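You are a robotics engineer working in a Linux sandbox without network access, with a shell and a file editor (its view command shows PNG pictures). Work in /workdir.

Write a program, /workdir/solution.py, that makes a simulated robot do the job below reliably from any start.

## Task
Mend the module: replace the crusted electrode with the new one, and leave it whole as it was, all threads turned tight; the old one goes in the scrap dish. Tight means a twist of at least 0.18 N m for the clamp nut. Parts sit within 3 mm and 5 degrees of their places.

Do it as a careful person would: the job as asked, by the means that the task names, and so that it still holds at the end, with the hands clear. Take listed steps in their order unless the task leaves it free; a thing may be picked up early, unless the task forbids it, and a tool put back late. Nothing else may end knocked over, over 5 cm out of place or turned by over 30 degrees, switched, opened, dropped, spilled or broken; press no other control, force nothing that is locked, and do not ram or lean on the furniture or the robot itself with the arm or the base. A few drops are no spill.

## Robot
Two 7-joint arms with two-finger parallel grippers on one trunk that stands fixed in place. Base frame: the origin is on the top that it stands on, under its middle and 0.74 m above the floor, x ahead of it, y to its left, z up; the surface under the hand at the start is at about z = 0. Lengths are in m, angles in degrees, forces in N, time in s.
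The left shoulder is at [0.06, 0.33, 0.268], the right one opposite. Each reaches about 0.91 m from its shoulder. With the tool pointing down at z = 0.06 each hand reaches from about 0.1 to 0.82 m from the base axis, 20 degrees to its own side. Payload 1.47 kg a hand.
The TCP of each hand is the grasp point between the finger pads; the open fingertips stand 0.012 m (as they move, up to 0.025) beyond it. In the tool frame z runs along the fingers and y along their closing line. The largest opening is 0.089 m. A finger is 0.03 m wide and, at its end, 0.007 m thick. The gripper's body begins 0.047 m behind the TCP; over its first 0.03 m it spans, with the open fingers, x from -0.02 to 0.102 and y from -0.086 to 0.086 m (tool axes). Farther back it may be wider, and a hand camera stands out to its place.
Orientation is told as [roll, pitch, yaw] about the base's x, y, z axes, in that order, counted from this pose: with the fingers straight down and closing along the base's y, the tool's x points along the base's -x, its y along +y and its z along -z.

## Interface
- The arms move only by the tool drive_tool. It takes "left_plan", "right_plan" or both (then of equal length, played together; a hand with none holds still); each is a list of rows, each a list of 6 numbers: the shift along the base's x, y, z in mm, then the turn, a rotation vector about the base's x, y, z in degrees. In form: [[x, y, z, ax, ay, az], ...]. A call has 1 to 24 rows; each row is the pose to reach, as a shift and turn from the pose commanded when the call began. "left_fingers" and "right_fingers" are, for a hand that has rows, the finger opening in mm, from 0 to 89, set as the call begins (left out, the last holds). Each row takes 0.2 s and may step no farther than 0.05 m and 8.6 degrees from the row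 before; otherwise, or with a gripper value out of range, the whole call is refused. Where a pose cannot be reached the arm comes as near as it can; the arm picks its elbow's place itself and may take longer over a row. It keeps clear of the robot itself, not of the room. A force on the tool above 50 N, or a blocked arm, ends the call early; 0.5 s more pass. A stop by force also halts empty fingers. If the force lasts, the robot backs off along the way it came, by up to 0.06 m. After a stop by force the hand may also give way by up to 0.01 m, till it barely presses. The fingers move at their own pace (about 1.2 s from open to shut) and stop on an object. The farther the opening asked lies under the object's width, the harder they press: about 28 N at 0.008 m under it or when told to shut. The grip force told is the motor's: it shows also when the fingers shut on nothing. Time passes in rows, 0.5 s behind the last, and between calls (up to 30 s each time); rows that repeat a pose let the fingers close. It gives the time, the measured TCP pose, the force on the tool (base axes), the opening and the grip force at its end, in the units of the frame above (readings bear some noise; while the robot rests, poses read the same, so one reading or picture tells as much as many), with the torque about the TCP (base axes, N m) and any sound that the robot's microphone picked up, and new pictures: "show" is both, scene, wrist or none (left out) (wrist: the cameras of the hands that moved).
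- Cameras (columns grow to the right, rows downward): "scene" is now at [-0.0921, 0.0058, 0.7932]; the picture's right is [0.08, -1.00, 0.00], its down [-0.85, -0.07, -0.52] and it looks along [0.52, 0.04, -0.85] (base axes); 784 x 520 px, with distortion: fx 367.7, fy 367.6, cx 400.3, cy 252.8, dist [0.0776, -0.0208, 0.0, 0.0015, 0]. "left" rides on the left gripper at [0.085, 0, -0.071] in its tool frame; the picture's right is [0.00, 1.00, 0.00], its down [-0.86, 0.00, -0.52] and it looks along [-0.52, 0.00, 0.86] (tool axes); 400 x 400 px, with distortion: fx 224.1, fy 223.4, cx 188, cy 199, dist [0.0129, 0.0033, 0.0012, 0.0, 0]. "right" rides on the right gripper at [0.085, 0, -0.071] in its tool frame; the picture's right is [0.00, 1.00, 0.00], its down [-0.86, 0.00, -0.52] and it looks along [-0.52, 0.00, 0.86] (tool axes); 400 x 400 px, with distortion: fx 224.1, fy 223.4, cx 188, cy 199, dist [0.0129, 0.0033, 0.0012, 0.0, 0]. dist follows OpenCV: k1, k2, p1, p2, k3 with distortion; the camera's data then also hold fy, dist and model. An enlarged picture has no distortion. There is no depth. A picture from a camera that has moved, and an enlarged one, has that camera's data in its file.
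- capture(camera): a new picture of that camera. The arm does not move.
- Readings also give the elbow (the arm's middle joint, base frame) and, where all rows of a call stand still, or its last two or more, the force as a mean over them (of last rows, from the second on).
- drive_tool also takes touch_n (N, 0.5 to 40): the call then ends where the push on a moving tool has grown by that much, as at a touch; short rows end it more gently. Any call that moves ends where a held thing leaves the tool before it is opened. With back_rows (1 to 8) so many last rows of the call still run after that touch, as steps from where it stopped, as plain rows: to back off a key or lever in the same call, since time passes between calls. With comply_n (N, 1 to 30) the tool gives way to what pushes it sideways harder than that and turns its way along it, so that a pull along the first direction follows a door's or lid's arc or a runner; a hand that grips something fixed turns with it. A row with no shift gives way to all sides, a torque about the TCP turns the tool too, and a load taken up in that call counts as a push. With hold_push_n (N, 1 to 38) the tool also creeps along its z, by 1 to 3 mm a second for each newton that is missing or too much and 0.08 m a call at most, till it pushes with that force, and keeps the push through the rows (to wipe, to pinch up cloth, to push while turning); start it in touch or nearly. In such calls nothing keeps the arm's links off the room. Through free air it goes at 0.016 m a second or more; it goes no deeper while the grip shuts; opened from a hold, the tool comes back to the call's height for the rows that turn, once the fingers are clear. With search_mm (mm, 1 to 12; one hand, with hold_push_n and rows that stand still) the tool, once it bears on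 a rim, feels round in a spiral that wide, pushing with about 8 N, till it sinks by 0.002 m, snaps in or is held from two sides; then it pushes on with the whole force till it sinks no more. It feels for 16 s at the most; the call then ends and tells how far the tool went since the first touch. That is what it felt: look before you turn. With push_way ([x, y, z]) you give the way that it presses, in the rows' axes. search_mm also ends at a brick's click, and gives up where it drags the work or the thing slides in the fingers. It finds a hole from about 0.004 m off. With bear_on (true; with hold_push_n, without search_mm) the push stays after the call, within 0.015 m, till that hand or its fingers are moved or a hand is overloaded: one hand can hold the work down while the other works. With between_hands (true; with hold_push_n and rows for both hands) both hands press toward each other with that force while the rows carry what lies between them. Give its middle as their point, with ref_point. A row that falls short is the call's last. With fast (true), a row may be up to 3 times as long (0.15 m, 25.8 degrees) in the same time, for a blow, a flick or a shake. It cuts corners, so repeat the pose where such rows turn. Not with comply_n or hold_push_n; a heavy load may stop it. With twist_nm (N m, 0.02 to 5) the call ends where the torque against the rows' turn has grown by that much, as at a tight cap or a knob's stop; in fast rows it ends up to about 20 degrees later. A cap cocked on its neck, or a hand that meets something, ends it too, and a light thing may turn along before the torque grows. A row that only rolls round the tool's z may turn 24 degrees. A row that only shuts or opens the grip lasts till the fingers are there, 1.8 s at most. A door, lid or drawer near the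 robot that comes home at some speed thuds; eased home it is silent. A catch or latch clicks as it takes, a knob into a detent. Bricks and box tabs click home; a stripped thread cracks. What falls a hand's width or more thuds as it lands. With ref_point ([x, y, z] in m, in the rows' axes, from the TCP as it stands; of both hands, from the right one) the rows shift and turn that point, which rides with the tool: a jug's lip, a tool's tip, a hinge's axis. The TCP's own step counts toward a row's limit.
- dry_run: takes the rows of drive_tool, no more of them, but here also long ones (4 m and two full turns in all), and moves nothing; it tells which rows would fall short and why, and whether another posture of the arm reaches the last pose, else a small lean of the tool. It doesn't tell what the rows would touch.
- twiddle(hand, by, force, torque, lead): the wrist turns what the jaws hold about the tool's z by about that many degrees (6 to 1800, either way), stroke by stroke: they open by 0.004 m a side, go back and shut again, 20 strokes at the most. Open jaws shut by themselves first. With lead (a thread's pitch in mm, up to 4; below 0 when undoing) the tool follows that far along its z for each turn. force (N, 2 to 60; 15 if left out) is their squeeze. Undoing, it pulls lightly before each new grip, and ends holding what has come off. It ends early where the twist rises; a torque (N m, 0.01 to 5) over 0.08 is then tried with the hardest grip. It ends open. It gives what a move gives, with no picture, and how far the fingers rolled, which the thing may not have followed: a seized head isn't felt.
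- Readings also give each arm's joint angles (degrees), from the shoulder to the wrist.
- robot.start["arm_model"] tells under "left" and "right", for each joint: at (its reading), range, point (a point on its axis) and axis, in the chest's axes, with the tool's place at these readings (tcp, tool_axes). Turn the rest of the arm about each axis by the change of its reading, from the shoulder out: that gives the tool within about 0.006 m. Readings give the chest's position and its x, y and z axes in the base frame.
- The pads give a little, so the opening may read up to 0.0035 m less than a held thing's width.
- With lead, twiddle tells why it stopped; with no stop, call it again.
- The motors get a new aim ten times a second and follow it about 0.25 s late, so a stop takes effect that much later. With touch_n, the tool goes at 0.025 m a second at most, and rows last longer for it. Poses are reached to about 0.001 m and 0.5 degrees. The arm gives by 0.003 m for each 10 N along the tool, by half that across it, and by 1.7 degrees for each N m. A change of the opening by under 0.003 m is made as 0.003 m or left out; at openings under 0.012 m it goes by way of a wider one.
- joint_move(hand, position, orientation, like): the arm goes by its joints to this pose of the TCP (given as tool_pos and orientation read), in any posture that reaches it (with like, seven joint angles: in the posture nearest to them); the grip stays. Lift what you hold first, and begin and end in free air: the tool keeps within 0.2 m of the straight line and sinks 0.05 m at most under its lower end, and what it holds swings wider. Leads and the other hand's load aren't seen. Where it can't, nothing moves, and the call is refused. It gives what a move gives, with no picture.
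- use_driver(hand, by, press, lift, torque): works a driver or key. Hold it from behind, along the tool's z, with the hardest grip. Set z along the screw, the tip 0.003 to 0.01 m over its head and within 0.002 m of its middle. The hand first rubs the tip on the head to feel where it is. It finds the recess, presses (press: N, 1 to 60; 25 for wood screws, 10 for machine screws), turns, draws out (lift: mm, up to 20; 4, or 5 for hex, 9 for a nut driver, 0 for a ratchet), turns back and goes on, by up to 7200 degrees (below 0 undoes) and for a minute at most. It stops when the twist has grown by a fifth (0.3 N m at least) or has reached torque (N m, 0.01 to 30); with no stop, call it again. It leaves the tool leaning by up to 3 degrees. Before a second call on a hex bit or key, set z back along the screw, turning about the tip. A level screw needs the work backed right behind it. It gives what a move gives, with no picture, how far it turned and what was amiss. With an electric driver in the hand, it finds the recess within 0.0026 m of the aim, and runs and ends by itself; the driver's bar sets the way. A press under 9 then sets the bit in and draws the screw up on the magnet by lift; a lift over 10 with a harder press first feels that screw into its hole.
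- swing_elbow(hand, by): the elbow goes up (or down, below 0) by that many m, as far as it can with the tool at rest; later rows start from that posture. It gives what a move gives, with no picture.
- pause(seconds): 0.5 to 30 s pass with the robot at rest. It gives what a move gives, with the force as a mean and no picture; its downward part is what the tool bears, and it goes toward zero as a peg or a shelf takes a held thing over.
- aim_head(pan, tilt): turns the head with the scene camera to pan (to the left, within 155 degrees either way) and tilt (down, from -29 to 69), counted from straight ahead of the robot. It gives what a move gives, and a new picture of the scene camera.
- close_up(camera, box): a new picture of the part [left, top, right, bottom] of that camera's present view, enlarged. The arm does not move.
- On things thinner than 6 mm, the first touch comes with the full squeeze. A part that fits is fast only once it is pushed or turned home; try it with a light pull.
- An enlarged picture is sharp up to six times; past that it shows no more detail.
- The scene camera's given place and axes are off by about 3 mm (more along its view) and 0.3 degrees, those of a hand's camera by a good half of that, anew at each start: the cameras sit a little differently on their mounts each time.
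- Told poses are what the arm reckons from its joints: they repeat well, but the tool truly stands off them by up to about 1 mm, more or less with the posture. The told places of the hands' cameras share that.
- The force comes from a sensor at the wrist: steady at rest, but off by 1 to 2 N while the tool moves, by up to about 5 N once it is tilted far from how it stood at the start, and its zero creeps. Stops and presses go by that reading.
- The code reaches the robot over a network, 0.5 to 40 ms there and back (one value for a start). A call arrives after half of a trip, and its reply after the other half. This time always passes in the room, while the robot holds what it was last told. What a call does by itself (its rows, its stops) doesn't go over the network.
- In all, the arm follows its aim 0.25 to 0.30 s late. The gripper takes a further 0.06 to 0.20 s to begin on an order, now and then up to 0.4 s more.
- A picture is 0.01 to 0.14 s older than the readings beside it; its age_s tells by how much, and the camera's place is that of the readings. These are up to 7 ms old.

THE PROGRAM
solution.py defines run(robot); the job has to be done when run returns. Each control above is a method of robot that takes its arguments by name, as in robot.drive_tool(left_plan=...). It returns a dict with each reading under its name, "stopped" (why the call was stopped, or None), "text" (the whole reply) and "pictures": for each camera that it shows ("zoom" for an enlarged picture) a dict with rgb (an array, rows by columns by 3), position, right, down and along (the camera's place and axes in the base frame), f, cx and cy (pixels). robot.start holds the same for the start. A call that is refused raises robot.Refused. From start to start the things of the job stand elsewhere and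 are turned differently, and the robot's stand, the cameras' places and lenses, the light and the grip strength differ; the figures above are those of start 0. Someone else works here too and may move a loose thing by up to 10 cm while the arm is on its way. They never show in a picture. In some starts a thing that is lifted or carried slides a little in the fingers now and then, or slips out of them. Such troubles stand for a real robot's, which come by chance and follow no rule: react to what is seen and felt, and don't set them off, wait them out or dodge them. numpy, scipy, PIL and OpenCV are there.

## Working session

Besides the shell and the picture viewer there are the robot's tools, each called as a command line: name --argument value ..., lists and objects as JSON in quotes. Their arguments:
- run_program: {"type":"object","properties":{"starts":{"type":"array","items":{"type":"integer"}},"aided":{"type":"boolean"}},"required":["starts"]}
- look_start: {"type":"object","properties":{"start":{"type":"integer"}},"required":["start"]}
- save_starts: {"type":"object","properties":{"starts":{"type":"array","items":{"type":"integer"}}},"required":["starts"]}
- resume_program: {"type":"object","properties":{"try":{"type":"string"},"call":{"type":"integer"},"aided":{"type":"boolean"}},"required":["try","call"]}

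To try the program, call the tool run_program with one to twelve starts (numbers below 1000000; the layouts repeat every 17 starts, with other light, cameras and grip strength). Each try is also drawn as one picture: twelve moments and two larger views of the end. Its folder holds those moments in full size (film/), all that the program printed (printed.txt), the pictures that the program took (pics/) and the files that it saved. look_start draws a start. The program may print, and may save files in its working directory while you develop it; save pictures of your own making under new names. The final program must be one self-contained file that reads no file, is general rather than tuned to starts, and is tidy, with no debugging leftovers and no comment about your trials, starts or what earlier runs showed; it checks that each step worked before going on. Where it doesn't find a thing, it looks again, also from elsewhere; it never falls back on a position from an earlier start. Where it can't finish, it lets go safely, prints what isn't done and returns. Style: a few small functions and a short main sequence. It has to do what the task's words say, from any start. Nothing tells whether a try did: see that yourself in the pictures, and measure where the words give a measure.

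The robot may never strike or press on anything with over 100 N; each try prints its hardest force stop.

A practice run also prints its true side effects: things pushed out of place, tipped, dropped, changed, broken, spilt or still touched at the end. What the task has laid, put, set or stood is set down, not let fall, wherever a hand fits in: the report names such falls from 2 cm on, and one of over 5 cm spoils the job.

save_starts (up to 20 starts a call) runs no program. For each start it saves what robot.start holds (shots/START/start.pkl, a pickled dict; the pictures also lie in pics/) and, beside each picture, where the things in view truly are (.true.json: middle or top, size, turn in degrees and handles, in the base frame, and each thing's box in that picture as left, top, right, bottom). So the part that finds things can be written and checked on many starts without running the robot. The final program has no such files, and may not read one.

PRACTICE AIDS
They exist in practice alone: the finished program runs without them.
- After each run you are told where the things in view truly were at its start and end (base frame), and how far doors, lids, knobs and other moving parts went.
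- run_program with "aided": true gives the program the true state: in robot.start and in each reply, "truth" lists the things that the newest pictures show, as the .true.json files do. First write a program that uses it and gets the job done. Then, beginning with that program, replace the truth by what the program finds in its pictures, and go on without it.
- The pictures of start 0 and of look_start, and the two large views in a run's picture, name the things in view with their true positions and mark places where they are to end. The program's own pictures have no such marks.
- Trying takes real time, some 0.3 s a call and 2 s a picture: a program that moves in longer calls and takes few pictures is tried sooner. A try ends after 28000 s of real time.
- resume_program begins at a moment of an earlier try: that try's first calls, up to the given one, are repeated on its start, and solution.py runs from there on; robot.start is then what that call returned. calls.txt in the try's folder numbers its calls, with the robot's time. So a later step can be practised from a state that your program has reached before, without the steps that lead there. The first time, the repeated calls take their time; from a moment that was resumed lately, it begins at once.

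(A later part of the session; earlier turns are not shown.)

run_program --starts '[561,562,563,564,566,567,568,569,570,572,574,576]' --aided true

```text
start 561: the program ran to its end; ended at 1687 s after 814 calls; force stops 0; side effects: none; picture: runs/029_start561/film.png
truly, at the start (base frame, m): electrode module middle [0.478, -0.039, 0.061], turned 167.0 degrees; sodium electrode middle [0.533, -0.051, 0.076], turned 167.0 degrees; new electrode middle [0.732, 0.093, 0.023], turned -27.0 degrees; chloride electrode middle [0.478, -0.039, 0.076], turned 167.0 degrees; calcium electrode middle [0.451, -0.033, 0.076], turned 167.0 degrees; reference electrode middle [0.424, -0.027, 0.076], turned 167.0 degrees; clamp bar middle [0.478, -0.039, 0.105], turned 167.0 degrees; clamp nut middle [0.564, -0.058, 0.119], turned 167.0 degrees; clamp nut middle [0.392, -0.02, 0.119], turned 167.0 degrees; electrode cover middle [0.478, -0.039, 0.1], turned 167.0 degrees; crusted electrode middle [0.506, -0.045, 0.076], turned 167.0 degrees; dish top [0.226, -0.074, 0.004], turned 142.0 degrees; module leaflet middle [0.558, -0.283, 0.133], turned -166.0 degrees; scrap dish middle [0.226, -0.074, 0.013], turned 142.0 degrees
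truly, at the end (base frame, m): electrode module middle [0.478, -0.039, 0.061], turned 167.0 degrees; sodium electrode middle [0.532, -0.051, 0.076], turned 169.0 degrees; new electrode middle [0.504, -0.045, 0.076], turned -13.0 degrees; chloride electrode middle [0.477, -0.039, 0.076], turned 167.0 degrees; calcium electrode middle [0.45, -0.032, 0.076], turned 167.0 degrees; reference electrode middle [0.423, -0.026, 0.076], turned 167.0 degrees; clamp bar middle [0.477, -0.039, 0.105], turned 167.0 degrees; clamp nut middle [0.563, -0.058, 0.119], turned -18.0 degrees; clamp nut middle [0.392, -0.019, 0.119], turned -53.0 degrees; electrode cover middle [0.463, 0.088, 0.055], turned 176.0 degrees; crusted electrode middle [0.224, -0.076, 0.027], turned -174.0 degrees; dish top [0.226, -0.074, 0.004], turned 142.0 degrees; module leaflet middle [0.558, -0.283, 0.133], turned -166.0 degrees
 315.7 SETBACK the bar slipped out of the fingers
audit -0.29
audit -0.28
drop cover [0.465 0.089 0.016]
1002.6 SETBACK the cover slipped out of the fingers
1062.9 SETBACK the fingers missed the cover
1123.9 SETBACK the fingers missed the cover
1186.6 SETBACK the fingers missed the cover
1249.7 SETBACK the fingers missed the cover
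1310.2 SETBACK the fingers missed the cover
1374.4 SETBACK the fingers missed the cover
1435.1 SETBACK the fingers missed the cover
1497.0 SETBACK the fingers missed the cover
1557.8 SETBACK the fingers missed the cover
1617.8 SETBACK the fingers missed the cover
1680.0 SETBACK the fingers missed the cover
Stopped because the fingers missed the cover. Not done: put the cover on, draw the hands back

start 562: the program ran to its end; ended at 2804 s after 892 calls; force stops 0; side effects: none; picture: runs/029_start562/film.png
truly, at the start (base frame, m): electrode module middle [0.6, -0.156, 0.061], turned 110.0 degrees; sodium electrode middle [0.62, -0.208, 0.076], turned 110.0 degrees; new electrode middle [0.609, -0.346, 0.023], turned 44.0 degrees; chloride electrode middle [0.6, -0.156, 0.076], turned 110.0 degrees; calcium electrode middle [0.591, -0.129, 0.076], turned 110.0 degrees; reference electrode middle [0.581, -0.103, 0.076], turned 110.0 degrees; clamp bar middle [0.6, -0.155, 0.105], turned 110.0 degrees; clamp nut middle [0.631, -0.238, 0.119], turned 110.0 degrees; clamp nut middle [0.57, -0.073, 0.119], turned 110.0 degrees; electrode cover middle [0.6, -0.156, 0.1], turned 110.0 degrees; crusted electrode middle [0.61, -0.182, 0.076], turned 110.0 degrees; dish top [0.556, 0.083, 0.004], turned -12.0 degrees; module leaflet middle [0.416, -0.205, 0.133], turned 92.0 degrees; scrap dish middle [0.556, 0.083, 0.013], turned -12.0 degrees
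truly, at the end (base frame, m): electrode module middle [0.6, -0.155, 0.061], turned 110.0 degrees; sodium electrode middle [0.62, -0.208, 0.076], turned 110.0 degrees; new electrode middle [0.555, 0.086, 0.027], turned -57.0 degrees; chloride electrode middle [0.601, -0.155, 0.076], turned 111.0 degrees; calcium electrode middle [0.591, -0.129, 0.076], turned 110.0 degrees; reference electrode middle [0.581, -0.103, 0.076], turned 110.0 degrees; clamp bar middle [0.261, 0.21, 0.006], turned 100.0 degrees; clamp nut middle [0.701, -0.41, 0.008], turned -62.0 degrees; clamp nut middle [0.682, -0.489, 0.008], turned -86.0 degrees; electrode cover middle [0.4, 0.169, 0.055], turned 60.0 degrees; crusted electrode middle [0.616, -0.179, 0.082], turned 110.0 degrees; dish top [0.556, 0.083, 0.004], turned -12.0 degrees; module leaflet middle [0.416, -0.205, 0.133], turned 92.0 degrees
drop crusted electrode [ 0.61  -0.174  0.118]
 375.5 SETBACK the crusted electrode slipped out of the fingers
 465.0 SETBACK the crusted electrode is not where it was
 497.6 SETBACK the crusted electrode is not where it was
 629.9 SETBACK the new electrode is not where it was
 806.4 SETBACK the new electrode is nowhere to be seen
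1032.3 SETBACK the new electrode is nowhere to be seen
1223.8 SETBACK the new electrode is nowhere to be seen
1415.5 SETBACK the new electrode is nowhere to be seen
1607.8 SETBACK the new electrode is nowhere to be seen
1794.5 SETBACK the new electrode is nowhere to be seen
1984.2 SETBACK the new electrode is nowhere to be seen
2195.4 SETBACK the new electrode is nowhere to be seen
2385.4 SETBACK the new electrode is nowhere to be seen
2598.4 SETBACK the new electrode is nowhere to be seen
2782.0 SETBACK the new electrode is nowhere to be seen
Stopped because the new electrode is nowhere to be seen. Not done: fit the new electrode, put the bar on, screw a nut tight, screw a nut tight, put the cover on, draw the hands back

start 563: the program ran to its end; ended at 1009 s after 588 calls; force stops 0; side effects: none; picture: runs/029_start563/film.png
truly, at the start (base frame, m): electrode module middle [0.342, 0.414, 0.061], turned 166.0 degrees; sodium electrode middle [0.396, 0.4, 0.076], turned 166.0 degrees; new electrode middle [0.518, 0.438, 0.023], turned -36.0 degrees; chloride electrode middle [0.342, 0.414, 0.076], turned 166.0 degrees; calcium electrode middle [0.314, 0.421, 0.076], turned 166.0 degrees; reference electrode middle [0.287, 0.427, 0.076], turned 166.0 degrees; clamp bar middle [0.342, 0.414, 0.105], turned 166.0 degrees; clamp nut middle [0.427, 0.392, 0.119], turned 166.0 degrees; clamp nut middle [0.256, 0.435, 0.119], turned 166.0 degrees; electrode cover middle [0.342, 0.414, 0.1], turned 166.0 degrees; crusted electrode middle [0.369, 0.407, 0.076], turned 166.0 degrees; dish top [0.259, 0.161, 0.004], turned -178.0 degrees; module leaflet middle [0.521, 0.004, 0.133], turned -138.0 degrees; scrap dish middle [0.259, 0.161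, 0.013], turned -178.0 degrees
truly, at the end (base frame, m): electrode module middle [0.341, 0.413, 0.061], turned 166.0 degrees; sodium electrode middle [0.395, 0.399, 0.076], turned 166.0 degrees; new electrode middle [0.368, 0.406, 0.076], turned -15.0 degrees; chloride electrode middle [0.341, 0.413, 0.076], turned 166.0 degrees; calcium electrode middle [0.314, 0.42, 0.076], turned 166.0 degrees; reference electrode middle [0.287, 0.427, 0.076], turned 166.0 degrees; clamp bar middle [0.341, 0.413, 0.105], turned 166.0 degrees; clamp nut middle [0.426, 0.391, 0.119], turned -148.0 degrees; clamp nut middle [0.256, 0.435, 0.119], turned -36.0 degrees; electrode cover middle [0.341, 0.413, 0.1], turned 166.0 degrees; crusted electrode middle [0.269, 0.16, 0.027], turned -178.0 degrees; dish top [0.259, 0.16, 0.004], turned -178.0 degrees
drop nut [0.425 0.368 0.138]
 174.3 SETBACK the nut slipped out of the fingers
audit -0.37
audit -0.24

start 564: the program ran to its end; ended at 1578 s after 686 calls; force stops 0; side effects: none; picture: runs/029_start564/film.png
truly, at the start (base frame, m): electrode module middle [0.585, -0.004, 0.061], turned 148.0 degrees; sodium electrode middle [0.632, -0.034, 0.076], turned 148.0 degrees; new electrode middle [0.745, 0.125, 0.023], turned -98.0 degrees; chloride electrode middle [0.585, -0.004, 0.076], turned 148.0 degrees; calcium electrode middle [0.561, 0.011, 0.076], turned 148.0 degrees; reference electrode middle [0.538, 0.026, 0.076], turned 148.0 degrees; clamp bar middle [0.585, -0.004, 0.105], turned 148.0 degrees; clamp nut middle [0.659, -0.051, 0.119], turned 148.0 degrees; clamp nut middle [0.51, 0.043, 0.119], turned 148.0 degrees; electrode cover middle [0.585, -0.004, 0.1], turned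 148.0 degrees; crusted electrode middle [0.608, -0.019, 0.076], turned 148.0 degrees; dish top [0.295, 0.094, 0.004], turned -69.0 degrees; module leaflet middle [0.546, -0.279, 0.133], turned -169.0 degrees; scrap dish middle [0.295, 0.094, 0.013], turned -69.0 degrees
truly, at the end (base frame, m): electrode module middle [0.585, -0.004, 0.061], turned 148.0 degrees; sodium electrode middle [0.632, -0.034, 0.076], turned 148.0 degrees; new electrode middle [0.745, 0.125, 0.023], turned -98.0 degrees; chloride electrode middle [0.585, -0.004, 0.076], turned 148.0 degrees; calcium electrode middle [0.561, 0.011, 0.076], turned 148.0 degrees; reference electrode middle [0.537, 0.026, 0.076], turned 148.0 degrees; clamp bar middle [0.16, 0.05, 0.006], turned 140.0 degrees; clamp nut middle [0.499, 0.171, 0.008], turned -44.0 degrees; clamp nut middle [0.44, 0.13, 0.008], turned -39.0 degrees; electrode cover middle [0.341, -0.09, 0.055], turned -180.0 degrees; crusted electrode middle [0.663, 0.263, 0.011], turned -27.0 degrees; dish top [0.295, 0.094, 0.004], turned -69.0 degrees; module leaflet middle [0.546, -0.279, 0.133], turned -169.0 degrees
drop crusted electrode [0.525 0.042 0.141]
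 357.1 SETBACK the crusted electrode slipped out of the fingers
 432.8 SETBACK the crusted electrode is not where it was
 486.7 SETBACK the crusted electrode slipped out of the fingers
 589.2 SETBACK the right arm finds no clear way
 720.0 SETBACK the right arm finds no clear way
 848.7 SETBACK joint_move was refused: it found no way there; nothing moved
 952.1 SETBACK the right arm finds no clear way
1099.8 SETBACK joint_move was refused: it found no way there; nothing moved
1201.8 SETBACK the right arm finds no clear way
1311.3 SETBACK the right arm finds no clear way
1440.9 SETBACK the right arm finds no clear way
1557.3 SETBACK the right arm cannot get there
Stopped because the right arm cannot get there. Not done: scrap the crusted electrode, fit the new electrode, put the bar on, screw a nut tight, screw a nut tight, put the cover on, draw the hands back

start 566: the program ran to its end; ended at 1219 s after 602 calls; force stops 0; side effects: none; picture: runs/029_start566/film.png
truly, at the start (base frame, m): electrode module middle [0.387, 0.332, 0.061], turned -152.0 degrees; sodium electrode middle [0.436, 0.358, 0.076], turned -152.0 degrees; new electrode middle [0.221, 0.503, 0.023], turned -107.0 degrees; chloride electrode middle [0.387, 0.332, 0.076], turned -152.0 degrees; calcium electrode middle [0.362, 0.319, 0.076], turned -152.0 degrees; reference electrode middle [0.337, 0.306, 0.076], turned -152.0 degrees; clamp bar middle [0.387, 0.332, 0.105], turned -152.0 degrees; clamp nut middle [0.465, 0.373, 0.119], turned -152.0 degrees; clamp nut middle [0.309, 0.291, 0.119], turned -152.0 degrees; electrode cover middle [0.387, 0.332, 0.1], turned -152.0 degrees; crusted electrode middle [0.412, 0.345, 0.076], turned -152.0 degrees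; dish top [0.168, 0.116, 0.004], turned 168.0 degrees; module leaflet middle [0.413, -0.001, 0.133], turned -129.0 degrees; scrap dish middle [0.168, 0.116, 0.013], turned 168.0 degrees
truly, at the end (base frame, m): electrode module middle [0.385, 0.332, 0.061], turned -152.0 degrees; sodium electrode middle [0.435, 0.358, 0.076], turned -152.0 degrees; new electrode middle [0.41, 0.345, 0.076], turned -151.0 degrees; chloride electrode middle [0.385, 0.332, 0.076], turned -152.0 degrees; calcium electrode middle [0.361, 0.319, 0.076], turned -152.0 degrees; reference electrode middle [0.336, 0.306, 0.076], turned -152.0 degrees; clamp bar middle [0.386, 0.332, 0.105], turned -152.0 degrees; clamp nut middle [0.598, 0.294, 0.008], turned 147.0 degrees; clamp nut middle [0.334, 0.443, 0.014], turned 161.0 degrees; electrode cover middle [0.48, 0.57, 0.055], turned 160.0 degrees; crusted electrode middle [0.178, 0.111, 0.027], turned -149.0 degrees; dish top [0.168, 0.115, 0.004], turned 168.0 degrees
drop nut [0.314 0.298 0.138]
 179.6 SETBACK the nut slipped out of the fingers
drop nut [0.464 0.357 0.138]
 352.7 SETBACK the nut slipped out of the fingers
 392.4 SETBACK the nut has moved
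 422.3 SETBACK the nut has moved
drop bar [0.429 0.334 0.14 ]
 508.8 SETBACK the bar slipped out of the fingers
 724.1 SETBACK the nut is not where it was
 751.4 SETBACK the nut is not where it was
 807.9 SETBACK the nut is not where it was
 835.5 SETBACK the nut is not where it was
 914.6 SETBACK the nut is not where it was
 943.3 SETBACK the nut is not where it was
1022.1 SETBACK the nut is not where it was
1049.2 SETBACK the nut is not where it was
1103.0 SETBACK the nut is not where it was
1131.3 SETBACK the nut is not where it was
1184.0 SETBACK the nut is not where it was
1210.7 SETBACK the nut is not where it was
Stopped because the nut is not where it was. Not done: screw a nut tight, screw a nut tight, put the cover on, draw the hands back

start 567: the program ran to its end; ended at 1336 s after 770 calls; force stops 0; side effects: none; picture: runs/029_start567/film.png
truly, at the start (base frame, m): electrode module middle [0.361, 0.211, 0.061], turned -120.0 degrees; sodium electrode middle [0.388, 0.259, 0.076], turned -120.0 degrees; new electrode middle [0.534, 0.314, 0.023], turned 70.0 degrees; chloride electrode middle [0.361, 0.211, 0.076], turned -120.0 degrees; calcium electrode middle [0.347, 0.187, 0.076], turned -120.0 degrees; reference electrode middle [0.333, 0.162, 0.076], turned -120.0 degrees; clamp bar middle [0.361, 0.211, 0.105], turned -120.0 degrees; clamp nut middle [0.404, 0.287, 0.119], turned -120.0 degrees; clamp nut middle [0.317, 0.134, 0.119], turned -120.0 degrees; electrode cover middle [0.361, 0.211, 0.1], turned -120.0 degrees; crusted electrode middle [0.374, 0.235, 0.076], turned -120.0 degrees; dish top [0.201, -0.086, 0.004], turned -136.0 degrees; module leaflet middle [0.5, -0.03, 0.133], turned -131.0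 degrees; scrap dish middle [0.201, -0.086, 0.013], turned -136.0 degrees
truly, at the end (base frame, m): electrode module middle [0.361, 0.211, 0.061], turned -120.0 degrees; sodium electrode middle [0.388, 0.259, 0.076], turned -120.0 degrees; new electrode middle [0.374, 0.235, 0.076], turned 60.0 degrees; chloride electrode middle [0.36, 0.211, 0.076], turned -120.0 degrees; calcium electrode middle [0.347, 0.186, 0.076], turned -120.0 degrees; reference electrode middle [0.333, 0.162, 0.076], turned -120.0 degrees; clamp bar middle [0.361, 0.211, 0.105], turned -120.0 degrees; clamp nut middle [0.404, 0.287, 0.119], turned 97.0 degrees; clamp nut middle [0.317, 0.134, 0.119], turned 80.0 degrees; electrode cover middle [0.361, 0.211, 0.1], turned -120.0 degrees; crusted electrode middle [0.2, -0.087, 0.027], turned -136.0 degrees; dish top [0.201, -0.086, 0.004], turned -136.0 degrees
drop bar [0.641 0.31  0.017]
 469.7 SETBACK the bar slipped out of the fingers
drop nut [0.522 0.198 0.017]
 588.7 SETBACK the nut slipped out of the fingers
drop nut [0.557 0.233 0.032]
 689.0 SETBACK the nut slipped out of the fingers
 757.8 SETBACK the nut is not where it was
audit -0.27
audit -0.19

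start 568: the program ran to its end; ended at 779 s after 353 calls; force stops 0; side effects: none; picture: runs/029_start568/film.png
truly, at the start (base frame, m): electrode module middle [0.457, 0.087, 0.061], turned 171.0 degrees; sodium electrode middle [0.512, 0.078, 0.076], turned 171.0 degrees; new electrode middle [0.741, 0.162, 0.023], turned -174.0 degrees; chloride electrode middle [0.457, 0.087, 0.076], turned 171.0 degrees; calcium electrode middle [0.429, 0.091, 0.076], turned 171.0 degrees; reference electrode middle [0.401, 0.096, 0.076], turned 171.0 degrees; clamp bar middle [0.457, 0.087, 0.105], turned 171.0 degrees; clamp nut middle [0.544, 0.073, 0.119], turned 171.0 degrees; clamp nut middle [0.37, 0.101, 0.119], turned 171.0 degrees; electrode cover middle [0.457, 0.087, 0.1], turned 171.0 degrees; crusted electrode middle [0.484, 0.083, 0.076], turned 171.0 degrees; dish top [0.161, 0.083, 0.004], turned 163.0 degrees; module leaflet middle [0.418, -0.18, 0.133], turned 161.0 degrees; scrap dish middle [0.161, 0.083, 0.013], turned 163.0 degrees
truly, at the end (base frame, m): electrode module middle [0.457, 0.087, 0.061], turned 171.0 degrees; sodium electrode middle [0.512, 0.078, 0.076], turned 171.0 degrees; new electrode middle [0.776, 0.174, 0.011], turned -105.0 degrees; chloride electrode middle [0.457, 0.087, 0.076], turned 171.0 degrees; calcium electrode middle [0.429, 0.091, 0.076], turned 171.0 degrees; reference electrode middle [0.401, 0.096, 0.076], turned 171.0 degrees; clamp bar middle [0.679, 0.309, 0.006], turned 140.0 degrees; clamp nut middle [0.66, 0.19, 0.008], turned -3.0 degrees; clamp nut middle [0.581, -0.07, 0.008], turned 0.0 degrees; electrode cover middle [0.46, 0.27, 0.055], turned 0.0 degrees; crusted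 electrode middle [0.171, 0.081, 0.027], turned 163.0 degrees; dish top [0.161, 0.082, 0.004], turned 163.0 degrees; module leaflet middle [0.418, -0.18, 0.133], turned 161.0 degrees
drop nut [0.573 0.093 0.134]
 310.7 SETBACK the nut slipped out of the fingers
 464.0 SETBACK the new electrode is not where it was
 491.3 SETBACK the new electrode is out of reach
 517.2 SETBACK the new electrode is out of reach
 545.0 SETBACK the new electrode is out of reach
 572.8 SETBACK the new electrode is out of reach
 599.5 SETBACK the new electrode is out of reach
 628.0 SETBACK the new electrode is out of reach
 657.4 SETBACK the new electrode is out of reach
 684.3 SETBACK the new electrode is out of reach
 713.3 SETBACK the new electrode is out of reach
 741.8 SETBACK the new electrode is out of reach
 771.5 SETBACK the new electrode is out of reach
Stopped because the new electrode is out of reach. Not done: fit the new electrode, put the bar on, screw a nut tight, screw a nut tight, put the cover on, draw the hands back

start 569: the program ran to its end; ended at 1052 s after 631 calls; force stops 0; side effects: none; picture: runs/029_start569/film.png
truly, at the start (base frame, m): electrode module middle [0.276, 0.19, 0.061], turned -157.0 degrees; sodium electrode middle [0.328, 0.212, 0.076], turned -157.0 degrees; new electrode middle [0.336, 0.394, 0.023], turned -100.0 degrees; chloride electrode middle [0.276, 0.19, 0.076], turned -157.0 degrees; calcium electrode middle [0.251, 0.179, 0.076], turned -157.0 degrees; clamp bar middle [0.276, 0.19, 0.105], turned -157.0 degrees; clamp nut middle [0.357, 0.224, 0.119], turned -157.0 degrees; clamp nut middle [0.196, 0.155, 0.119], turned -157.0 degrees; electrode cover middle [0.276, 0.19, 0.1], turned -157.0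 degrees; crusted electrode middle [0.302, 0.201, 0.076], turned -157.0 degrees; dish top [0.144, -0.028, 0.004], turned -158.0 degrees; module leaflet middle [0.466, -0.047, 0.133], turned -146.0 degrees; scrap dish middle [0.144, -0.028, 0.013], turned -158.0 degrees
truly, at the end (base frame, m): electrode module middle [0.276, 0.19, 0.061], turned -157.0 degrees; sodium electrode middle [0.328, 0.212, 0.076], turned -157.0 degrees; new electrode middle [0.302, 0.201, 0.076], turned -157.0 degrees; chloride electrode middle [0.276, 0.19, 0.076], turned -157.0 degrees; calcium electrode middle [0.25, 0.179, 0.076], turned -157.0 degrees; reference electrode middle [0.225, 0.168, 0.076], turned -157.0 degrees; clamp bar middle [0.276, 0.19, 0.105], turned -157.0 degrees; clamp nut middle [0.357, 0.224, 0.119], turned -33.0 degrees; clamp nut middle [0.195, 0.155, 0.119], turned -29.0 degrees; electrode cover middle [0.276, 0.19, 0.1], turned -157.0 degrees; crusted electrode middle [0.143, -0.028, 0.027], turned -158.0 degrees; dish top [0.145, -0.028, 0.004], turned -158.0 degrees
drop bar [0.441 0.467 0.024]
 452.4 SETBACK the bar slipped out of the fingers
audit -0.27
audit -0.23

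start 570: the program ran to its end; ended at 1089 s after 616 calls; force stops 0; side effects: none; picture: runs/029_start570/film.png
truly, at the start (base frame, m): electrode module middle [0.279, 0.176, 0.061], turned -102.0 degrees; sodium electrode middle [0.291, 0.23, 0.076], turned -102.0 degrees; chloride electrode middle [0.279, 0.176, 0.076], turned -102.0 degrees; calcium electrode middle [0.274, 0.148, 0.076], turned -102.0 degrees; reference electrode middle [0.268, 0.121, 0.076], turned -102.0 degrees; clamp bar middle [0.279, 0.176, 0.105], turned -102.0 degrees; clamp nut middle [0.298, 0.262, 0.119], turned -102.0 degrees; clamp nut middle [0.261, 0.09, 0.119], turned -102.0 degrees; electrode cover middle [0.279, 0.176, 0.1], turned -102.0 degrees; crusted electrode middle [0.285, 0.203, 0.076], turned -102.0 degrees; dish top [0.226, -0.174, 0.004], turned -119.0 degrees; module leaflet middle [0.515, 0.025, 0.133], turned -97.0 degrees; scrap dish middle [0.226, -0.174, 0.013], turned -119.0 degrees
truly, at the end (base frame, m): electrode module middle [0.279, 0.176, 0.061], turned -102.0 degrees; sodium electrode middle [0.291, 0.23, 0.076], turned -102.0 degrees; new electrode middle [0.285, 0.203, 0.076], turned -101.0 degrees; chloride electrode middle [0.279, 0.176, 0.076], turned -102.0 degrees; calcium electrode middle [0.273, 0.148, 0.076], turned -102.0 degrees; reference electrode middle [0.267, 0.121, 0.076], turned -102.0 degrees; clamp bar middle [0.279, 0.175, 0.105], turned -102.0 degrees; clamp nut middle [0.298, 0.262, 0.119], turned -8.0 degrees; clamp nut middle [0.261, 0.09, 0.119], turned -57.0 degrees; electrode cover middle [0.279, 0.176, 0.1], turned -102.0 degrees; crusted electrode middle [0.228, -0.173, 0.027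], turned -119.0 degrees; dish top [0.226, -0.174, 0.004], turned -119.0 degrees
 331.3 SETBACK the bar slipped out of the fingers
audit -0.26
audit -0.21

start 572: the program ran to its end; ended at 1193 s after 440 calls; force stops 0; side effects: none; picture: runs/029_start572/film.png
truly, at the start (base frame, m): electrode module middle [0.235, 0.104, 0.061], turned -125.0 degrees; sodium electrode middle [0.267, 0.149, 0.076], turned -125.0 degrees; new electrode middle [0.25, 0.305, 0.023], turned 123.0 degrees; chloride electrode middle [0.235, 0.104, 0.076], turned -125.0 degrees; calcium electrode middle [0.218, 0.081, 0.076], turned -125.0 degrees; reference electrode middle [0.202, 0.058, 0.076], turned -125.0 degrees; clamp bar middle [0.234, 0.104, 0.105], turned -125.0 degrees; clamp nut middle [0.285, 0.176, 0.119], turned -125.0 degrees; clamp nut middle [0.184, 0.032, 0.119], turned -125.0 degrees; electrode cover middle [0.235, 0.104, 0.1], turned -125.0 degrees; crusted electrode middle [0.251, 0.127, 0.076], turned -125.0 degrees; dish top [0.203, -0.178, 0.004], turned -71.0 degrees; module leaflet middle [0.515, 0.218, 0.133], turned -88.0 degrees; scrap dish middle [0.203, -0.178, 0.013], turned -71.0 degrees
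truly, at the end (base frame, m): 
  49.8 SETBACK the cover slipped out of the fingers
drop nut [0.324 0.118 0.107]
 236.6 SETBACK the nut slipped out of the fingers
 278.7 SETBACK the left hand touched something on its way down
 307.8 SETBACK the nut is not where it was
 345.2 SETBACK the right hand touched something on its way down
drop bar [0.273 0.058 0.11 ]
 551.2 SETBACK the bar slipped out of the fingers
 606.5 SETBACK the left hand touched something on its way down
 668.0 SETBACK the left hand touched something on its way down
 728.1 SETBACK the right hand touched something on its way down
 794.2 SETBACK the right hand touched something on its way down
 855.7 SETBACK the left hand touched something on its way down
 912.8 SETBACK the left hand touched something on its way down
 972.1 SETBACK the left hand touched something on its way down
1029.0 SETBACK the right hand touched something on its way down
1091.1 SETBACK the right hand touched something on its way down
1143.2 SETBACK the bar is out of reach
1187.8 SETBACK the bar is out of reach
Stopped because the bar is out of reach. Not done: take the bar off, find the crusted electrode, scrap the crusted electrode, fit the new electrode, put the bar on, screw a nut tight, screw a nut tight, put the cover on, draw the hands back

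start 574: the program ran to its end; ended at 709 s after 205 calls; force stops 0; side effects: none; picture: runs/029_start574/film.png
truly, at the start (base frame, m): electrode module middle [0.534, 0.06, 0.061], turned 168.0 degrees; sodium electrode middle [0.589, 0.048, 0.076], turned 168.0 degrees; new electrode middle [0.854, 0.133, 0.023], turned 51.0 degrees; chloride electrode middle [0.534, 0.06, 0.076], turned 168.0 degrees; calcium electrode middle [0.507, 0.066, 0.076], turned 168.0 degrees; reference electrode middle [0.479, 0.072, 0.076], turned 168.0 degrees; clamp bar middle [0.534, 0.06, 0.105], turned 168.0 degrees; clamp nut middle [0.62, 0.041, 0.119], turned 168.0 degrees; clamp nut middle [0.448, 0.079, 0.119], turned 168.0 degrees; electrode cover middle [0.534, 0.06, 0.1], turned 168.0 degrees; crusted electrode middle [0.561, 0.054, 0.076], turned 168.0 degrees; dish top [0.282, 0.16, 0.004], turned -94.0 degrees; module leaflet middle [0.574, -0.183, 0.133], turned 177.0 degrees; scrap dish middle [0.282, 0.16, 0.013], turned -94.0 degrees
truly, at the end (base frame, m): electrode module middle [0.534, 0.06, 0.061], turned 168.0 degrees; sodium electrode middle [0.588, 0.048, 0.076], turned 168.0 degrees; new electrode middle [0.854, 0.133, 0.023], turned 51.0 degrees; chloride electrode middle [0.534, 0.06, 0.076], turned 168.0 degrees; calcium electrode middle [0.506, 0.066, 0.076], turned 168.0 degrees; reference electrode middle [0.479, 0.072, 0.076], turned 168.0 degrees; clamp bar middle [0.534, 0.06, 0.105], turned 168.0 degrees; clamp nut middle [0.62, 0.042, 0.119], turned 168.0 degrees; clamp nut middle [0.448, 0.079, 0.119], turned 168.0 degrees; electrode cover middle [0.543, 0.336, 0.028], turned 126.0 degrees; crusted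 electrode middle [0.561, 0.054, 0.076], turned 168.0 degrees; dish top [0.282, 0.16, 0.004], turned -94.0 degrees; module leaflet middle [0.574, -0.183, 0.133], turned 177.0 degrees
drop cover [0.548 0.103 0.143]
  64.1 SETBACK the cover slipped out of the fingers
 120.8 SETBACK the cover has moved
 184.0 SETBACK the cover has moved
 244.0 SETBACK the cover has moved
 316.6 SETBACK the fingers missed the cover
 360.3 SETBACK the cover is not where it was
 404.5 SETBACK the cover is not where it was
 447.2 SETBACK the cover is not where it was
 493.8 SETBACK the cover is not where it was
 561.3 SETBACK the fingers missed the cover
 633.7 SETBACK the fingers missed the cover
 693.9 SETBACK the cover has moved
Stopped because the cover has moved. Not done: take the cover off, take a nut off, take a nut off, take the bar off, find the crusted electrode, scrap the crusted electrode, fit the new electrode, put the bar on, screw a nut tight, screw a nut tight, put the cover on, draw the hands back

start 576: the program ran to its end; ended at 718 s after 314 calls; force stops 0; side effects: none; picture: runs/029_start576/film.png
truly, at the start (base frame, m): electrode module middle [0.416, 0.22, 0.061], turned -91.0 degrees; sodium electrode middle [0.417, 0.276, 0.076], turned -91.0 degrees; new electrode middle [0.481, 0.434, 0.023], turned 67.0 degrees; chloride electrode middle [0.416, 0.22, 0.076], turned -91.0 degrees; calcium electrode middle [0.416, 0.192, 0.076], turned -91.0 degrees; reference electrode middle [0.415, 0.164, 0.076], turned -91.0 degrees; clamp bar middle [0.416, 0.22, 0.105], turned -91.0 degrees; clamp nut middle [0.418, 0.308, 0.119], turned -91.0 degrees; clamp nut middle [0.415, 0.132, 0.119], turned -91.0 degrees; electrode cover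 middle [0.416, 0.22, 0.1], turned -91.0 degrees; crusted electrode middle [0.417, 0.248, 0.076], turned -91.0 degrees; dish top [0.16, -0.024, 0.004], turned -154.0 degrees; module leaflet middle [0.498, -0.061, 0.133], turned -138.0 degrees; scrap dish middle [0.16, -0.024, 0.013], turned -154.0 degrees
truly, at the end (base frame, m): electrode module middle [0.416, 0.22, 0.061], turned -91.0 degrees; sodium electrode middle [0.417, 0.276, 0.076], turned -91.0 degrees; new electrode middle [0.481, 0.434, 0.023], turned 67.0 degrees; chloride electrode middle [0.416, 0.22, 0.076], turned -91.0 degrees; calcium electrode middle [0.415, 0.192, 0.076], turned -91.0 degrees; reference electrode middle [0.415, 0.164, 0.076], turned -91.0 degrees; clamp bar middle [0.415, 0.22, 0.105], turned -91.0 degrees; clamp nut middle [0.301, 0.15, 0.008], turned 129.0 degrees; clamp nut middle [0.457, 0.164, 0.053], turned 115.0 degrees; electrode cover middle [0.663, 0.331, 0.055], turned -120.0 degrees; crusted electrode middle [0.416, 0.248, 0.076], turned -91.0 degrees; dish top [0.16, -0.024, 0.004], turned -154.0 degrees
drop nut [0.43  0.182 0.126]
 297.4 SETBACK the nut slipped out of the fingers
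 339.1 SETBACK the left hand touched something on its way down
 377.9 SETBACK the left hand touched something on its way down
 421.4 SETBACK the left hand touched something on its way down
 461.3 SETBACK the right hand touched something on its way down
 508.2 SETBACK the left hand touched something on its way down
 552.5 SETBACK the left hand touched something on its way down
 595.6 SETBACK the left hand touched something on its way down
 625.1 SETBACK the nut is not where it was
 652.8 SETBACK the nut is not where it was
 682.0 SETBACK the nut is not where it was
 712.1 SETBACK the nut is not where it was
Stopped because the nut is not where it was. Not done: take a nut off, take the bar off, find the crusted electrode, scrap the crusted electrode, fit the new electrode, put the bar on, screw a nut tight, screw a nut tight, put the cover on, draw the hands back
```

```bash
cd /workdir; grep -h audit runs/029_*/log.txt | cut -c1-140; for s in 561 564 570 572; do echo == $s; grep -B3 -A8 "the held thing left" runs/029_start$s/log.txt | cut -c1-170 | grep -v settle; done
```

```text
 890.1 audit [-0.29, -0.23, -0.25, -0.15, -0.21, -0.13, -0.27, -0.28, -0.29, -0.2, -0.24, -0.23]
 945.1 audit [-0.28, -0.15, -0.17, -0.16, -0.16, -0.09, -0.11, -0.04, -0.01, -0.08, -0.04, -0.05]
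 863.1 audit [-0.26, -0.24, -0.19, -0.06, -0.12, -0.29, -0.37, -0.29, -0.25, -0.26, -0.29, -0.24]
 916.2 audit [-0.22, -0.09, -0.24, -0.03, 0.01, -0.03, 0.06, -0.08, 0.08, -0.04, -0.07, -0.04]
1181.8 audit [-0.27, -0.24, -0.19, -0.19, -0.09, -0.17, -0.12, -0.07, 0.05, 0.0, -0.03, -0.05]
1249.0 audit [-0.18, -0.08, -0.06, -0.15, -0.17, -0.19, 0.05, -0.08, -0.11, 0.1, 0.09, -0.03]
 891.4 audit [-0.27, -0.18, -0.04, -0.17, -0.18, 0.0, -0.13, 0.1, -0.09, 0.07, 0.05, 0.07]
 955.2 audit [-0.23, -0.12, -0.13, -0.11, -0.05, -0.11, -0.03, -0.02, -0.06, -0.05, -0.05, -0.02]
 929.7 audit [-0.26, -0.2, -0.21, -0.17, -0.15, -0.02, -0.11, -0.08, 0.03, -0.01, -0.01, -0.05]
 988.9 audit [-0.15, -0.1, -0.19, 0.02, -0.03, -0.21, 0.07, 0.01, -0.14, -0.01, -0.01, 0.05]
== 561
 314.1 gap bar 0.02 28.2 [ 0.5  0.  -0.3]
 314.1 hold bar 0.81 (0.2 -0.3 0.0 | 0.0 0.0 -0.0) knob [ 0.5 -0.  20.4]
 315.7 slip bar at [ 0.478 -0.039  0.12 ] stopped in row 6 (left hand): the held thing left the tool; the commanded pose is now the measured one
 315.7 SETBACK the bar slipped out of the fingers
 328.1 inspect bar [{'centre': [0.477, -0.039, 0.105], 'yaw': 167.0, 'tilt': 0}]
 328.1     0.67 [ 0.477 -0.039  0.099] tilt 0 truth err 0.4 -0.2 yaw 0.1 z 0.105/0.105 tilt 0/0
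 328.1     0.55 [ 0.477 -0.039  0.099] tilt 2 truth err 0.4 -0.1 yaw 0.1 z 0.105/0.105 tilt 0/2
 328.1     0.55 [ 0.477 -0.039  0.099] tilt 2 truth err 0.4 -0.1 yaw 0.1 z 0.105/0.105 tilt 0/2
 328.1     0.55 [ 0.477 -0.039  0.099] tilt 2 truth err 0.4 -0.1 yaw 0.1 z 0.105/0.105 tilt 0/2
 328.1     0.53 [ 0.477 -0.039  0.098] tilt 2 truth err 0.4 -0.1 yaw 0.2 z 0.105/0.104 tilt 0/2
 364.4 locate module 0.82 (-0.4 0.0 -0.0 | -0.0 -0.0 -0.3) truth err -0.0 -0.2 yaw 0.1 z 0.061/0.025 tilt 0/0
== 564
 483.5 hold crusted electrode 0.43 (1.0 0.8 -0.6 | 0.3 0.0 0.6) knob [-2.4  0.  23.8]
 484.7 lifted [-0.3 -0.5 -0.7]
 484.7 carry crusted electrode 43 up to 0.107, ends 0.018 over
 486.7 slip crusted electrode at [0.681 0.24  0.029] stopped in row 9 (left hand): the held thing left the tool; the commanded pose is now the measured one
 486.7 SETBACK the crusted electrode slipped out of the fingers
 497.4 locate dish 1.0 (0.4 -0.3 0.0 | -0.0 -0.0 0.0) truth err -0.7 1.4 yaw -0.0 z 0.013/0.011 tilt 0/0
 497.4 red in dish 0.0
 506.6 inspect crusted electrode [{'centre': [0.663, 0.263, 0.011], 'yaw': -27.0, 'tilt': 90}]
 506.6 sweep crusted electrode []
 525.5 sweep crusted electrode ['0.75 0.683 0.247', '0.73 0.681 0.249', '0.70 0.788 0.129', '0.70 0.788 0.129', '0.70 0.778 0.099', '0.70 0.778 0.099']
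 542.3 inspect crusted electrode [{'centre': [0.663, 0.263, 0.011], 'yaw': -27.0, 'tilt': 90}]
 560.2 sweep crusted electrode ['0.73 0.685 0.257', '0.71 0.687 0.253', '0.70 0.794 0.131', '0.70 0.794 0.131', '0.68 0.779 0.165', '0.68 0.779 0.165']
== 570
 329.5 gap bar 0.02 28.2 [ 0.3 -0.3  0.1]
 329.5 hold bar 0.74 (0.4 0.3 0.0 | -0.0 0.0 0.2) knob [ 0.2  0.  19.9]
 331.3 slip bar at [0.281 0.176 0.125] stopped in row 7 (left hand): the held thing left the tool; the commanded pose is now the measured one
 331.3 SETBACK the bar slipped out of the fingers
 347.8 inspect bar [{'centre': [0.279, 0.176, 0.105], 'yaw': -102.0, 'tilt': 0}]
 347.8     0.65 [0.279 0.176 0.099] tilt 0 truth err 0.5 0.1 yaw 0.0 z 0.105/0.105 tilt 0/0
 347.8     0.60 [0.279 0.176 0.098] tilt 0 truth err 0.5 0.0 yaw 0.0 z 0.105/0.104 tilt 0/0
 347.8     0.59 [0.279 0.176 0.098] tilt 0 truth err 0.5 0.0 yaw 0.0 z 0.105/0.104 tilt 0/0
 347.8     0.59 [0.279 0.176 0.098] tilt 0 truth err 0.5 0.0 yaw 0.0 z 0.105/0.104 tilt 0/0
 347.8     0.59 [0.279 0.176 0.098] tilt 0 truth err 0.4 0.0 yaw 0.0 z 0.105/0.104 tilt 0/0
 378.9 locate module 0.84 (-0.3 -0.1 -0.0 | -0.0 -0.0 0.3) truth err 0.5 -0.8 yaw -0.0 z 0.061/0.025 tilt 0/0
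== 572
  48.1 gap cover 0.014 28.0 [0.  0.1 0. ]
  48.1 hold cover 0.42 (0.7 0.2 0.0 | 0.0 -0.0 -0.2) knob [-0.  -0.  16.4]
  49.8   sound pop
  49.8 slip cover at [0.235 0.103 0.07 ] stopped in row 7 (left hand): the held thing left the tool; the commanded pose is now the measured one
  49.8 SETBACK the cover slipped out of the fingers
  66.0 inspect cover [{'centre': [0.235, 0.104, 0.101], 'yaw': -125.0, 'tilt': 0}]
  66.0     0.76 [0.234 0.104 0.045] tilt 0 truth err -0.9 -0.4 yaw -0.7 z 0.101/0.100 tilt 0/0
  66.0     0.59 [0.234 0.104 0.045] tilt 0 truth err -0.9 -0.3 yaw -0.7 z 0.101/0.100 tilt 0/0
  66.0     0.27 [0.181 0.162 0.128] tilt 90 truth err -17.1 30.9 yaw 24.4 z 0.101/0.128 tilt 0/90
  66.0     0.22 [0.345 0.046 0.124] tilt 92 truth err 72.9 -31.5 yaw 57.2 z 0.101/0.123 tilt 0/92
  66.0     0.22 [ 0.301 -0.017  0.128] tilt 90 truth err 28.3 -94.6 yaw -20.2 z 0.101/0.128 tilt 0/90
  97.3 locate module 0.88 (-0.2 0.4 0.0 | -0.0 0.0 -0.0) truth err -0.0 -0.5 yaw 0.4 z 0.061/0.026 tilt 0/0
```

```bash
cd /workdir; echo 561; awk '$1>1000 && $1<1130' runs/029_start561/log.txt | cut -c1-190 | grep -v settle; echo 574; awk '$1>60 && $1<410' runs/029_start574/log.txt | cut -c1-190 | grep -v settle
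```

```text
561
1002.6 slip cover at [0.465 0.089 0.016] None
1002.6 SETBACK the cover slipped out of the fingers
1017.8 inspect cover [{'centre': [0.464, 0.089, 0.055], 'yaw': 176.0, 'tilt': 0}]
1017.8     0.64 [ 0.464  0.088 -0.   ] tilt 0 truth err 0.5 -1.0 yaw 0.2 z 0.055/0.055 tilt 0/0
1017.8     0.64 [ 0.464  0.088 -0.   ] tilt 0 truth err 0.5 -1.0 yaw 0.2 z 0.055/0.055 tilt 0/0
1017.8     0.63 [ 0.464  0.088 -0.001] tilt 0 truth err 0.4 -0.9 yaw 0.2 z 0.055/0.054 tilt 0/0
1017.8     0.63 [ 0.464  0.088 -0.001] tilt 0 truth err 0.4 -0.9 yaw 0.2 z 0.055/0.054 tilt 0/0
1017.8     0.27 [ 0.481 -0.044  0.045] tilt 0 truth err 16.6 -132.5 yaw -8.6 z 0.055/0.100 tilt 0/0
1048.9 locate cover 0.61 (0.3 -0.1 -0.0 | -0.0 -0.0 -0.2) truth err 0.8 -1.1 yaw -0.0 z 0.055/0.055 tilt 0/0
1048.9 take cover left lean 0 tilt 0
1055.1 locate cover 0.56 (-0.1 -0.3 -0.0 | 0.0 -0.0 0.1) truth err 0.7 -1.5 yaw 0.0 z 0.055/0.055 tilt 0/0
1062.9 gap cover 0.05 28.3 [ 0.2 -0.5  0.1]
1062.9 SETBACK the fingers missed the cover
1079.8 inspect cover [{'centre': [0.464, 0.088, 0.055], 'yaw': 176.0, 'tilt': 0}]
1079.8     0.64 [ 0.464  0.088 -0.   ] tilt 0 truth err 0.5 -0.0 yaw 0.1 z 0.055/0.055 tilt 0/0
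1079.8     0.64 [ 0.464  0.088 -0.   ] tilt 0 truth err 0.5 -0.0 yaw 0.1 z 0.055/0.055 tilt 0/0
1079.8     0.63 [ 0.464  0.088 -0.001] tilt 0 truth err 0.4 0.0 yaw 0.1 z 0.055/0.054 tilt 0/0
1079.8     0.63 [ 0.464  0.088 -0.001] tilt 0 truth err 0.4 0.0 yaw 0.1 z 0.055/0.054 tilt 0/0
1079.8     0.28 [ 0.48  -0.043  0.045] tilt 0 truth err 16.4 -131.2 yaw -8.5 z 0.055/0.100 tilt 0/0
1110.9 locate cover 0.57 (0.0 -0.0 -0.0 | -0.0 -0.0 -0.1) truth err 0.5 -0.0 yaw -0.0 z 0.055/0.055 tilt 0/0
1110.9 take cover left lean 0 tilt 0
1116.6 locate cover 0.55 (0.0 -0.3 -0.0 | 0.0 -0.0 0.0) truth err 0.5 -0.4 yaw -0.0 z 0.055/0.055 tilt 0/0
1123.9 gap cover 0.05 27.8 [-0.4 -0.4 -0.1]
1123.9 SETBACK the fingers missed the cover
574
  64.1 slip cover at [0.548 0.103 0.143] None
  64.1 SETBACK the cover slipped out of the fingers
  64.1 travel left [6.71, 6.74, 2.4, 1.17, 1.3, 1.45] 6 1.17 4
  72.2 inspect cover [{'centre': [0.544, 0.337, 0.028], 'yaw': 126.0, 'tilt': 90}]
  72.2     0.60 [0.559 0.174 0.028] tilt 90 truth err 4.8 -207.8 yaw 24.5 z 0.028/0.028 tilt 90/90
  72.2     0.50 [0.56  0.174 0.029] tilt 90 truth err 6.3 -208.1 yaw -45.0 z 0.028/0.029 tilt 90/90
  72.2     0.44 [0.609 0.04  0.045] tilt 0 truth err 65.0 -296.6 yaw 41.8 z 0.028/0.100 tilt 90/0
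  72.2     0.44 [0.609 0.04  0.045] tilt 0 truth err 65.0 -296.6 yaw 41.8 z 0.028/0.100 tilt 90/0
  72.2     0.38 [0.535 0.056 0.045] tilt 0 truth err -9.0 -281.0 yaw 41.3 z 0.028/0.100 tilt 90/0
 104.0 locate cover 0.14 (1.5 3.6 -0.0 | 0.0 -0.0 0.4) truth err 6.7 -204.3 yaw 27.6 z 0.028/0.028 tilt 90/90
 104.0    sighted 0.62 (-59.3 128.3 -0.0 | -0.0 0.0 138.5) truth err -7.6 -7.4 yaw -48.7 z 0.028/0.028 tilt 90/90
 110.0 locate cover 0.76 (0.1 1.2 -0.0 | -0.0 0.0 0.5) truth err -7.7 -5.8 yaw 79.5 z 0.028/0.028 tilt 90/90
 110.0 take cover left lean 30 tilt 90
 120.8 locate cover 0.33 (0.0 0.7 0.0 | -0.0 0.0 -0.3) truth err -7.5 -5.3 yaw 43.0 z 0.028/0.028 tilt 90/90
 120.8 SETBACK the cover has moved
 137.9 inspect cover [{'centre': [0.544, 0.337, 0.028], 'yaw': 126.0, 'tilt': 90}]
 137.9     0.68 [0.5   0.304 0.028] tilt 90 truth err -7.4 -5.4 yaw -8.0 z 0.028/0.028 tilt 90/90
 137.9     0.61 [0.5   0.304 0.026] tilt 90 truth err -7.1 -5.3 yaw 3.3 z 0.028/0.026 tilt 90/90
 137.9     0.42 [0.662 0.425 0.036] tilt 96 truth err 81.4 60.4 yaw -4.7 z 0.028/0.031 tilt 90/96
 137.9     0.39 [0.662 0.424 0.028] tilt 90 truth err 81.2 60.0 yaw 1.7 z 0.028/0.028 tilt 90/90
 173.9 locate cover 0.78 (-0.4 -0.2 -0.0 | -0.0 0.0 0.1) truth err -7.8 -5.6 yaw -5.5 z 0.028/0.028 tilt 90/90
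 173.9 take cover left lean 30 tilt 90
 184.0 locate cover 0.38 (0.5 0.3 -0.0 | -0.0 0.0 0.0) truth err -7.3 -5.3 yaw -4.8 z 0.028/0.028 tilt 90/90
 184.0 SETBACK the cover has moved
 201.1 inspect cover [{'centre': [0.544, 0.337, 0.028], 'yaw': 126.0, 'tilt': 90}]
 201.1     0.60 [0.5   0.304 0.028] tilt 90 truth err -7.4 -5.4 yaw -1.8 z 0.028/0.028 tilt 90/90
 201.1     0.60 [0.5   0.304 0.026] tilt 90 truth err -7.1 -5.3 yaw 85.4 z 0.028/0.026 tilt 90/90
 201.1     0.42 [0.662 0.425 0.035] tilt 96 truth err 81.4 60.5 yaw -3.0 z 0.028/0.030 tilt 90/96
 201.1     0.37 [0.662 0.424 0.028] tilt 90 truth err 81.2 60.0 yaw 4.2 z 0.028/0.028 tilt 90/90
 234.7 locate cover 0.68 (-0.3 -0.2 -0.0 | 0.0 0.0 0.2) truth err -7.8 -5.5 yaw -2.8 z 0.028/0.028 tilt 90/90
 234.7 take cover left lean 30 tilt 90
 244.0 locate cover 0.35 (0.4 0.1 0.0 | -0.0 0.0 -0.0) truth err -7.5 -5.4 yaw -2.3 z 0.028/0.028 tilt 90/90
 244.0 SETBACK the cover has moved
 261.0 inspect cover [{'centre': [0.544, 0.337, 0.028], 'yaw': 126.0, 'tilt': 90}]
 261.0     0.70 [0.5   0.304 0.028] tilt 90 truth err -7.5 -5.4 yaw -3.8 z 0.028/0.028 tilt 90/90
 261.0     0.60 [0.5   0.304 0.026] tilt 90 truth err -7.2 -5.2 yaw 52.7 z 0.028/0.026 tilt 90/90
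 261.0     0.43 [0.662 0.425 0.035] tilt 96 truth err 81.4 60.4 yaw -2.4 z 0.028/0.031 tilt 90/96
 261.0     0.41 [0.661 0.425 0.028] tilt 90 truth err 80.7 60.6 yaw 1.1 z 0.028/0.028 tilt 90/90
 297.0 locate cover 0.77 (-0.4 -0.2 -0.0 | 0.0 0.0 -0.0) truth err -7.9 -5.6 yaw -4.6 z 0.028/0.028 tilt 90/90
 297.0 take cover left lean 30 tilt 90
 306.8 locate cover 0.57 (0.7 0.1 -0.0 | -0.0 0.0 0.1) truth err -7.2 -5.5 yaw -3.8 z 0.028/0.028 tilt 90/90
 316.6 gap cover 0.05 27.7 [-1.3 -0.2  1.9]
 316.6 SETBACK the fingers missed the cover
 330.8 inspect cover [{'centre': [0.545, 0.337, 0.028], 'yaw': 127.0, 'tilt': 90}]
 330.8     0.64 [0.501 0.304 0.026] tilt 90 truth err -7.4 -5.4 yaw 12.4 z 0.028/0.026 tilt 90/90
 330.8     0.63 [0.5   0.304 0.028] tilt 90 truth err -7.7 -5.5 yaw -7.5 z 0.028/0.028 tilt 90/90
 330.8     0.43 [0.663 0.425 0.035] tilt 95 truth err 80.9 60.6 yaw -3.4 z 0.028/0.030 tilt 90/95
 330.8     0.39 [0.662 0.425 0.028] tilt 90 truth err 80.5 60.5 yaw 1.3 z 0.028/0.028 tilt 90/90
 360.3 locate cover 0.42 (-0.9 -0.5 0.0 | 0.0 -0.0 0.2) truth err -8.4 -5.7 yaw 12.6 z 0.028/0.026 tilt 90/90
 360.3 SETBACK the cover is not where it was
 374.3 inspect cover [{'centre': [0.545, 0.337, 0.028], 'yaw': 127.0, 'tilt': 90}]
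 374.3     0.63 [0.501 0.304 0.026] tilt 90 truth err -7.3 -5.4 yaw 71.6 z 0.028/0.026 tilt 90/90
 374.3     0.62 [0.501 0.304 0.028] tilt 90 truth err -7.5 -5.6 yaw -1.8 z 0.028/0.028 tilt 90/90
 374.3     0.45 [0.663 0.425 0.035] tilt 96 truth err 81.1 60.4 yaw -2.1 z 0.028/0.031 tilt 90/96
 374.3     0.40 [0.663 0.424 0.028] tilt 90 truth err 80.9 60.0 yaw 1.6 z 0.028/0.028 tilt 90/90
 404.5 locate cover 0.41 (-0.9 -0.6 0.0 | -0.0 -0.0 -0.0) truth err -8.2 -6.0 yaw 71.6 z 0.028/0.026 tilt 90/90
 404.5 SETBACK the cover is not where it was
```

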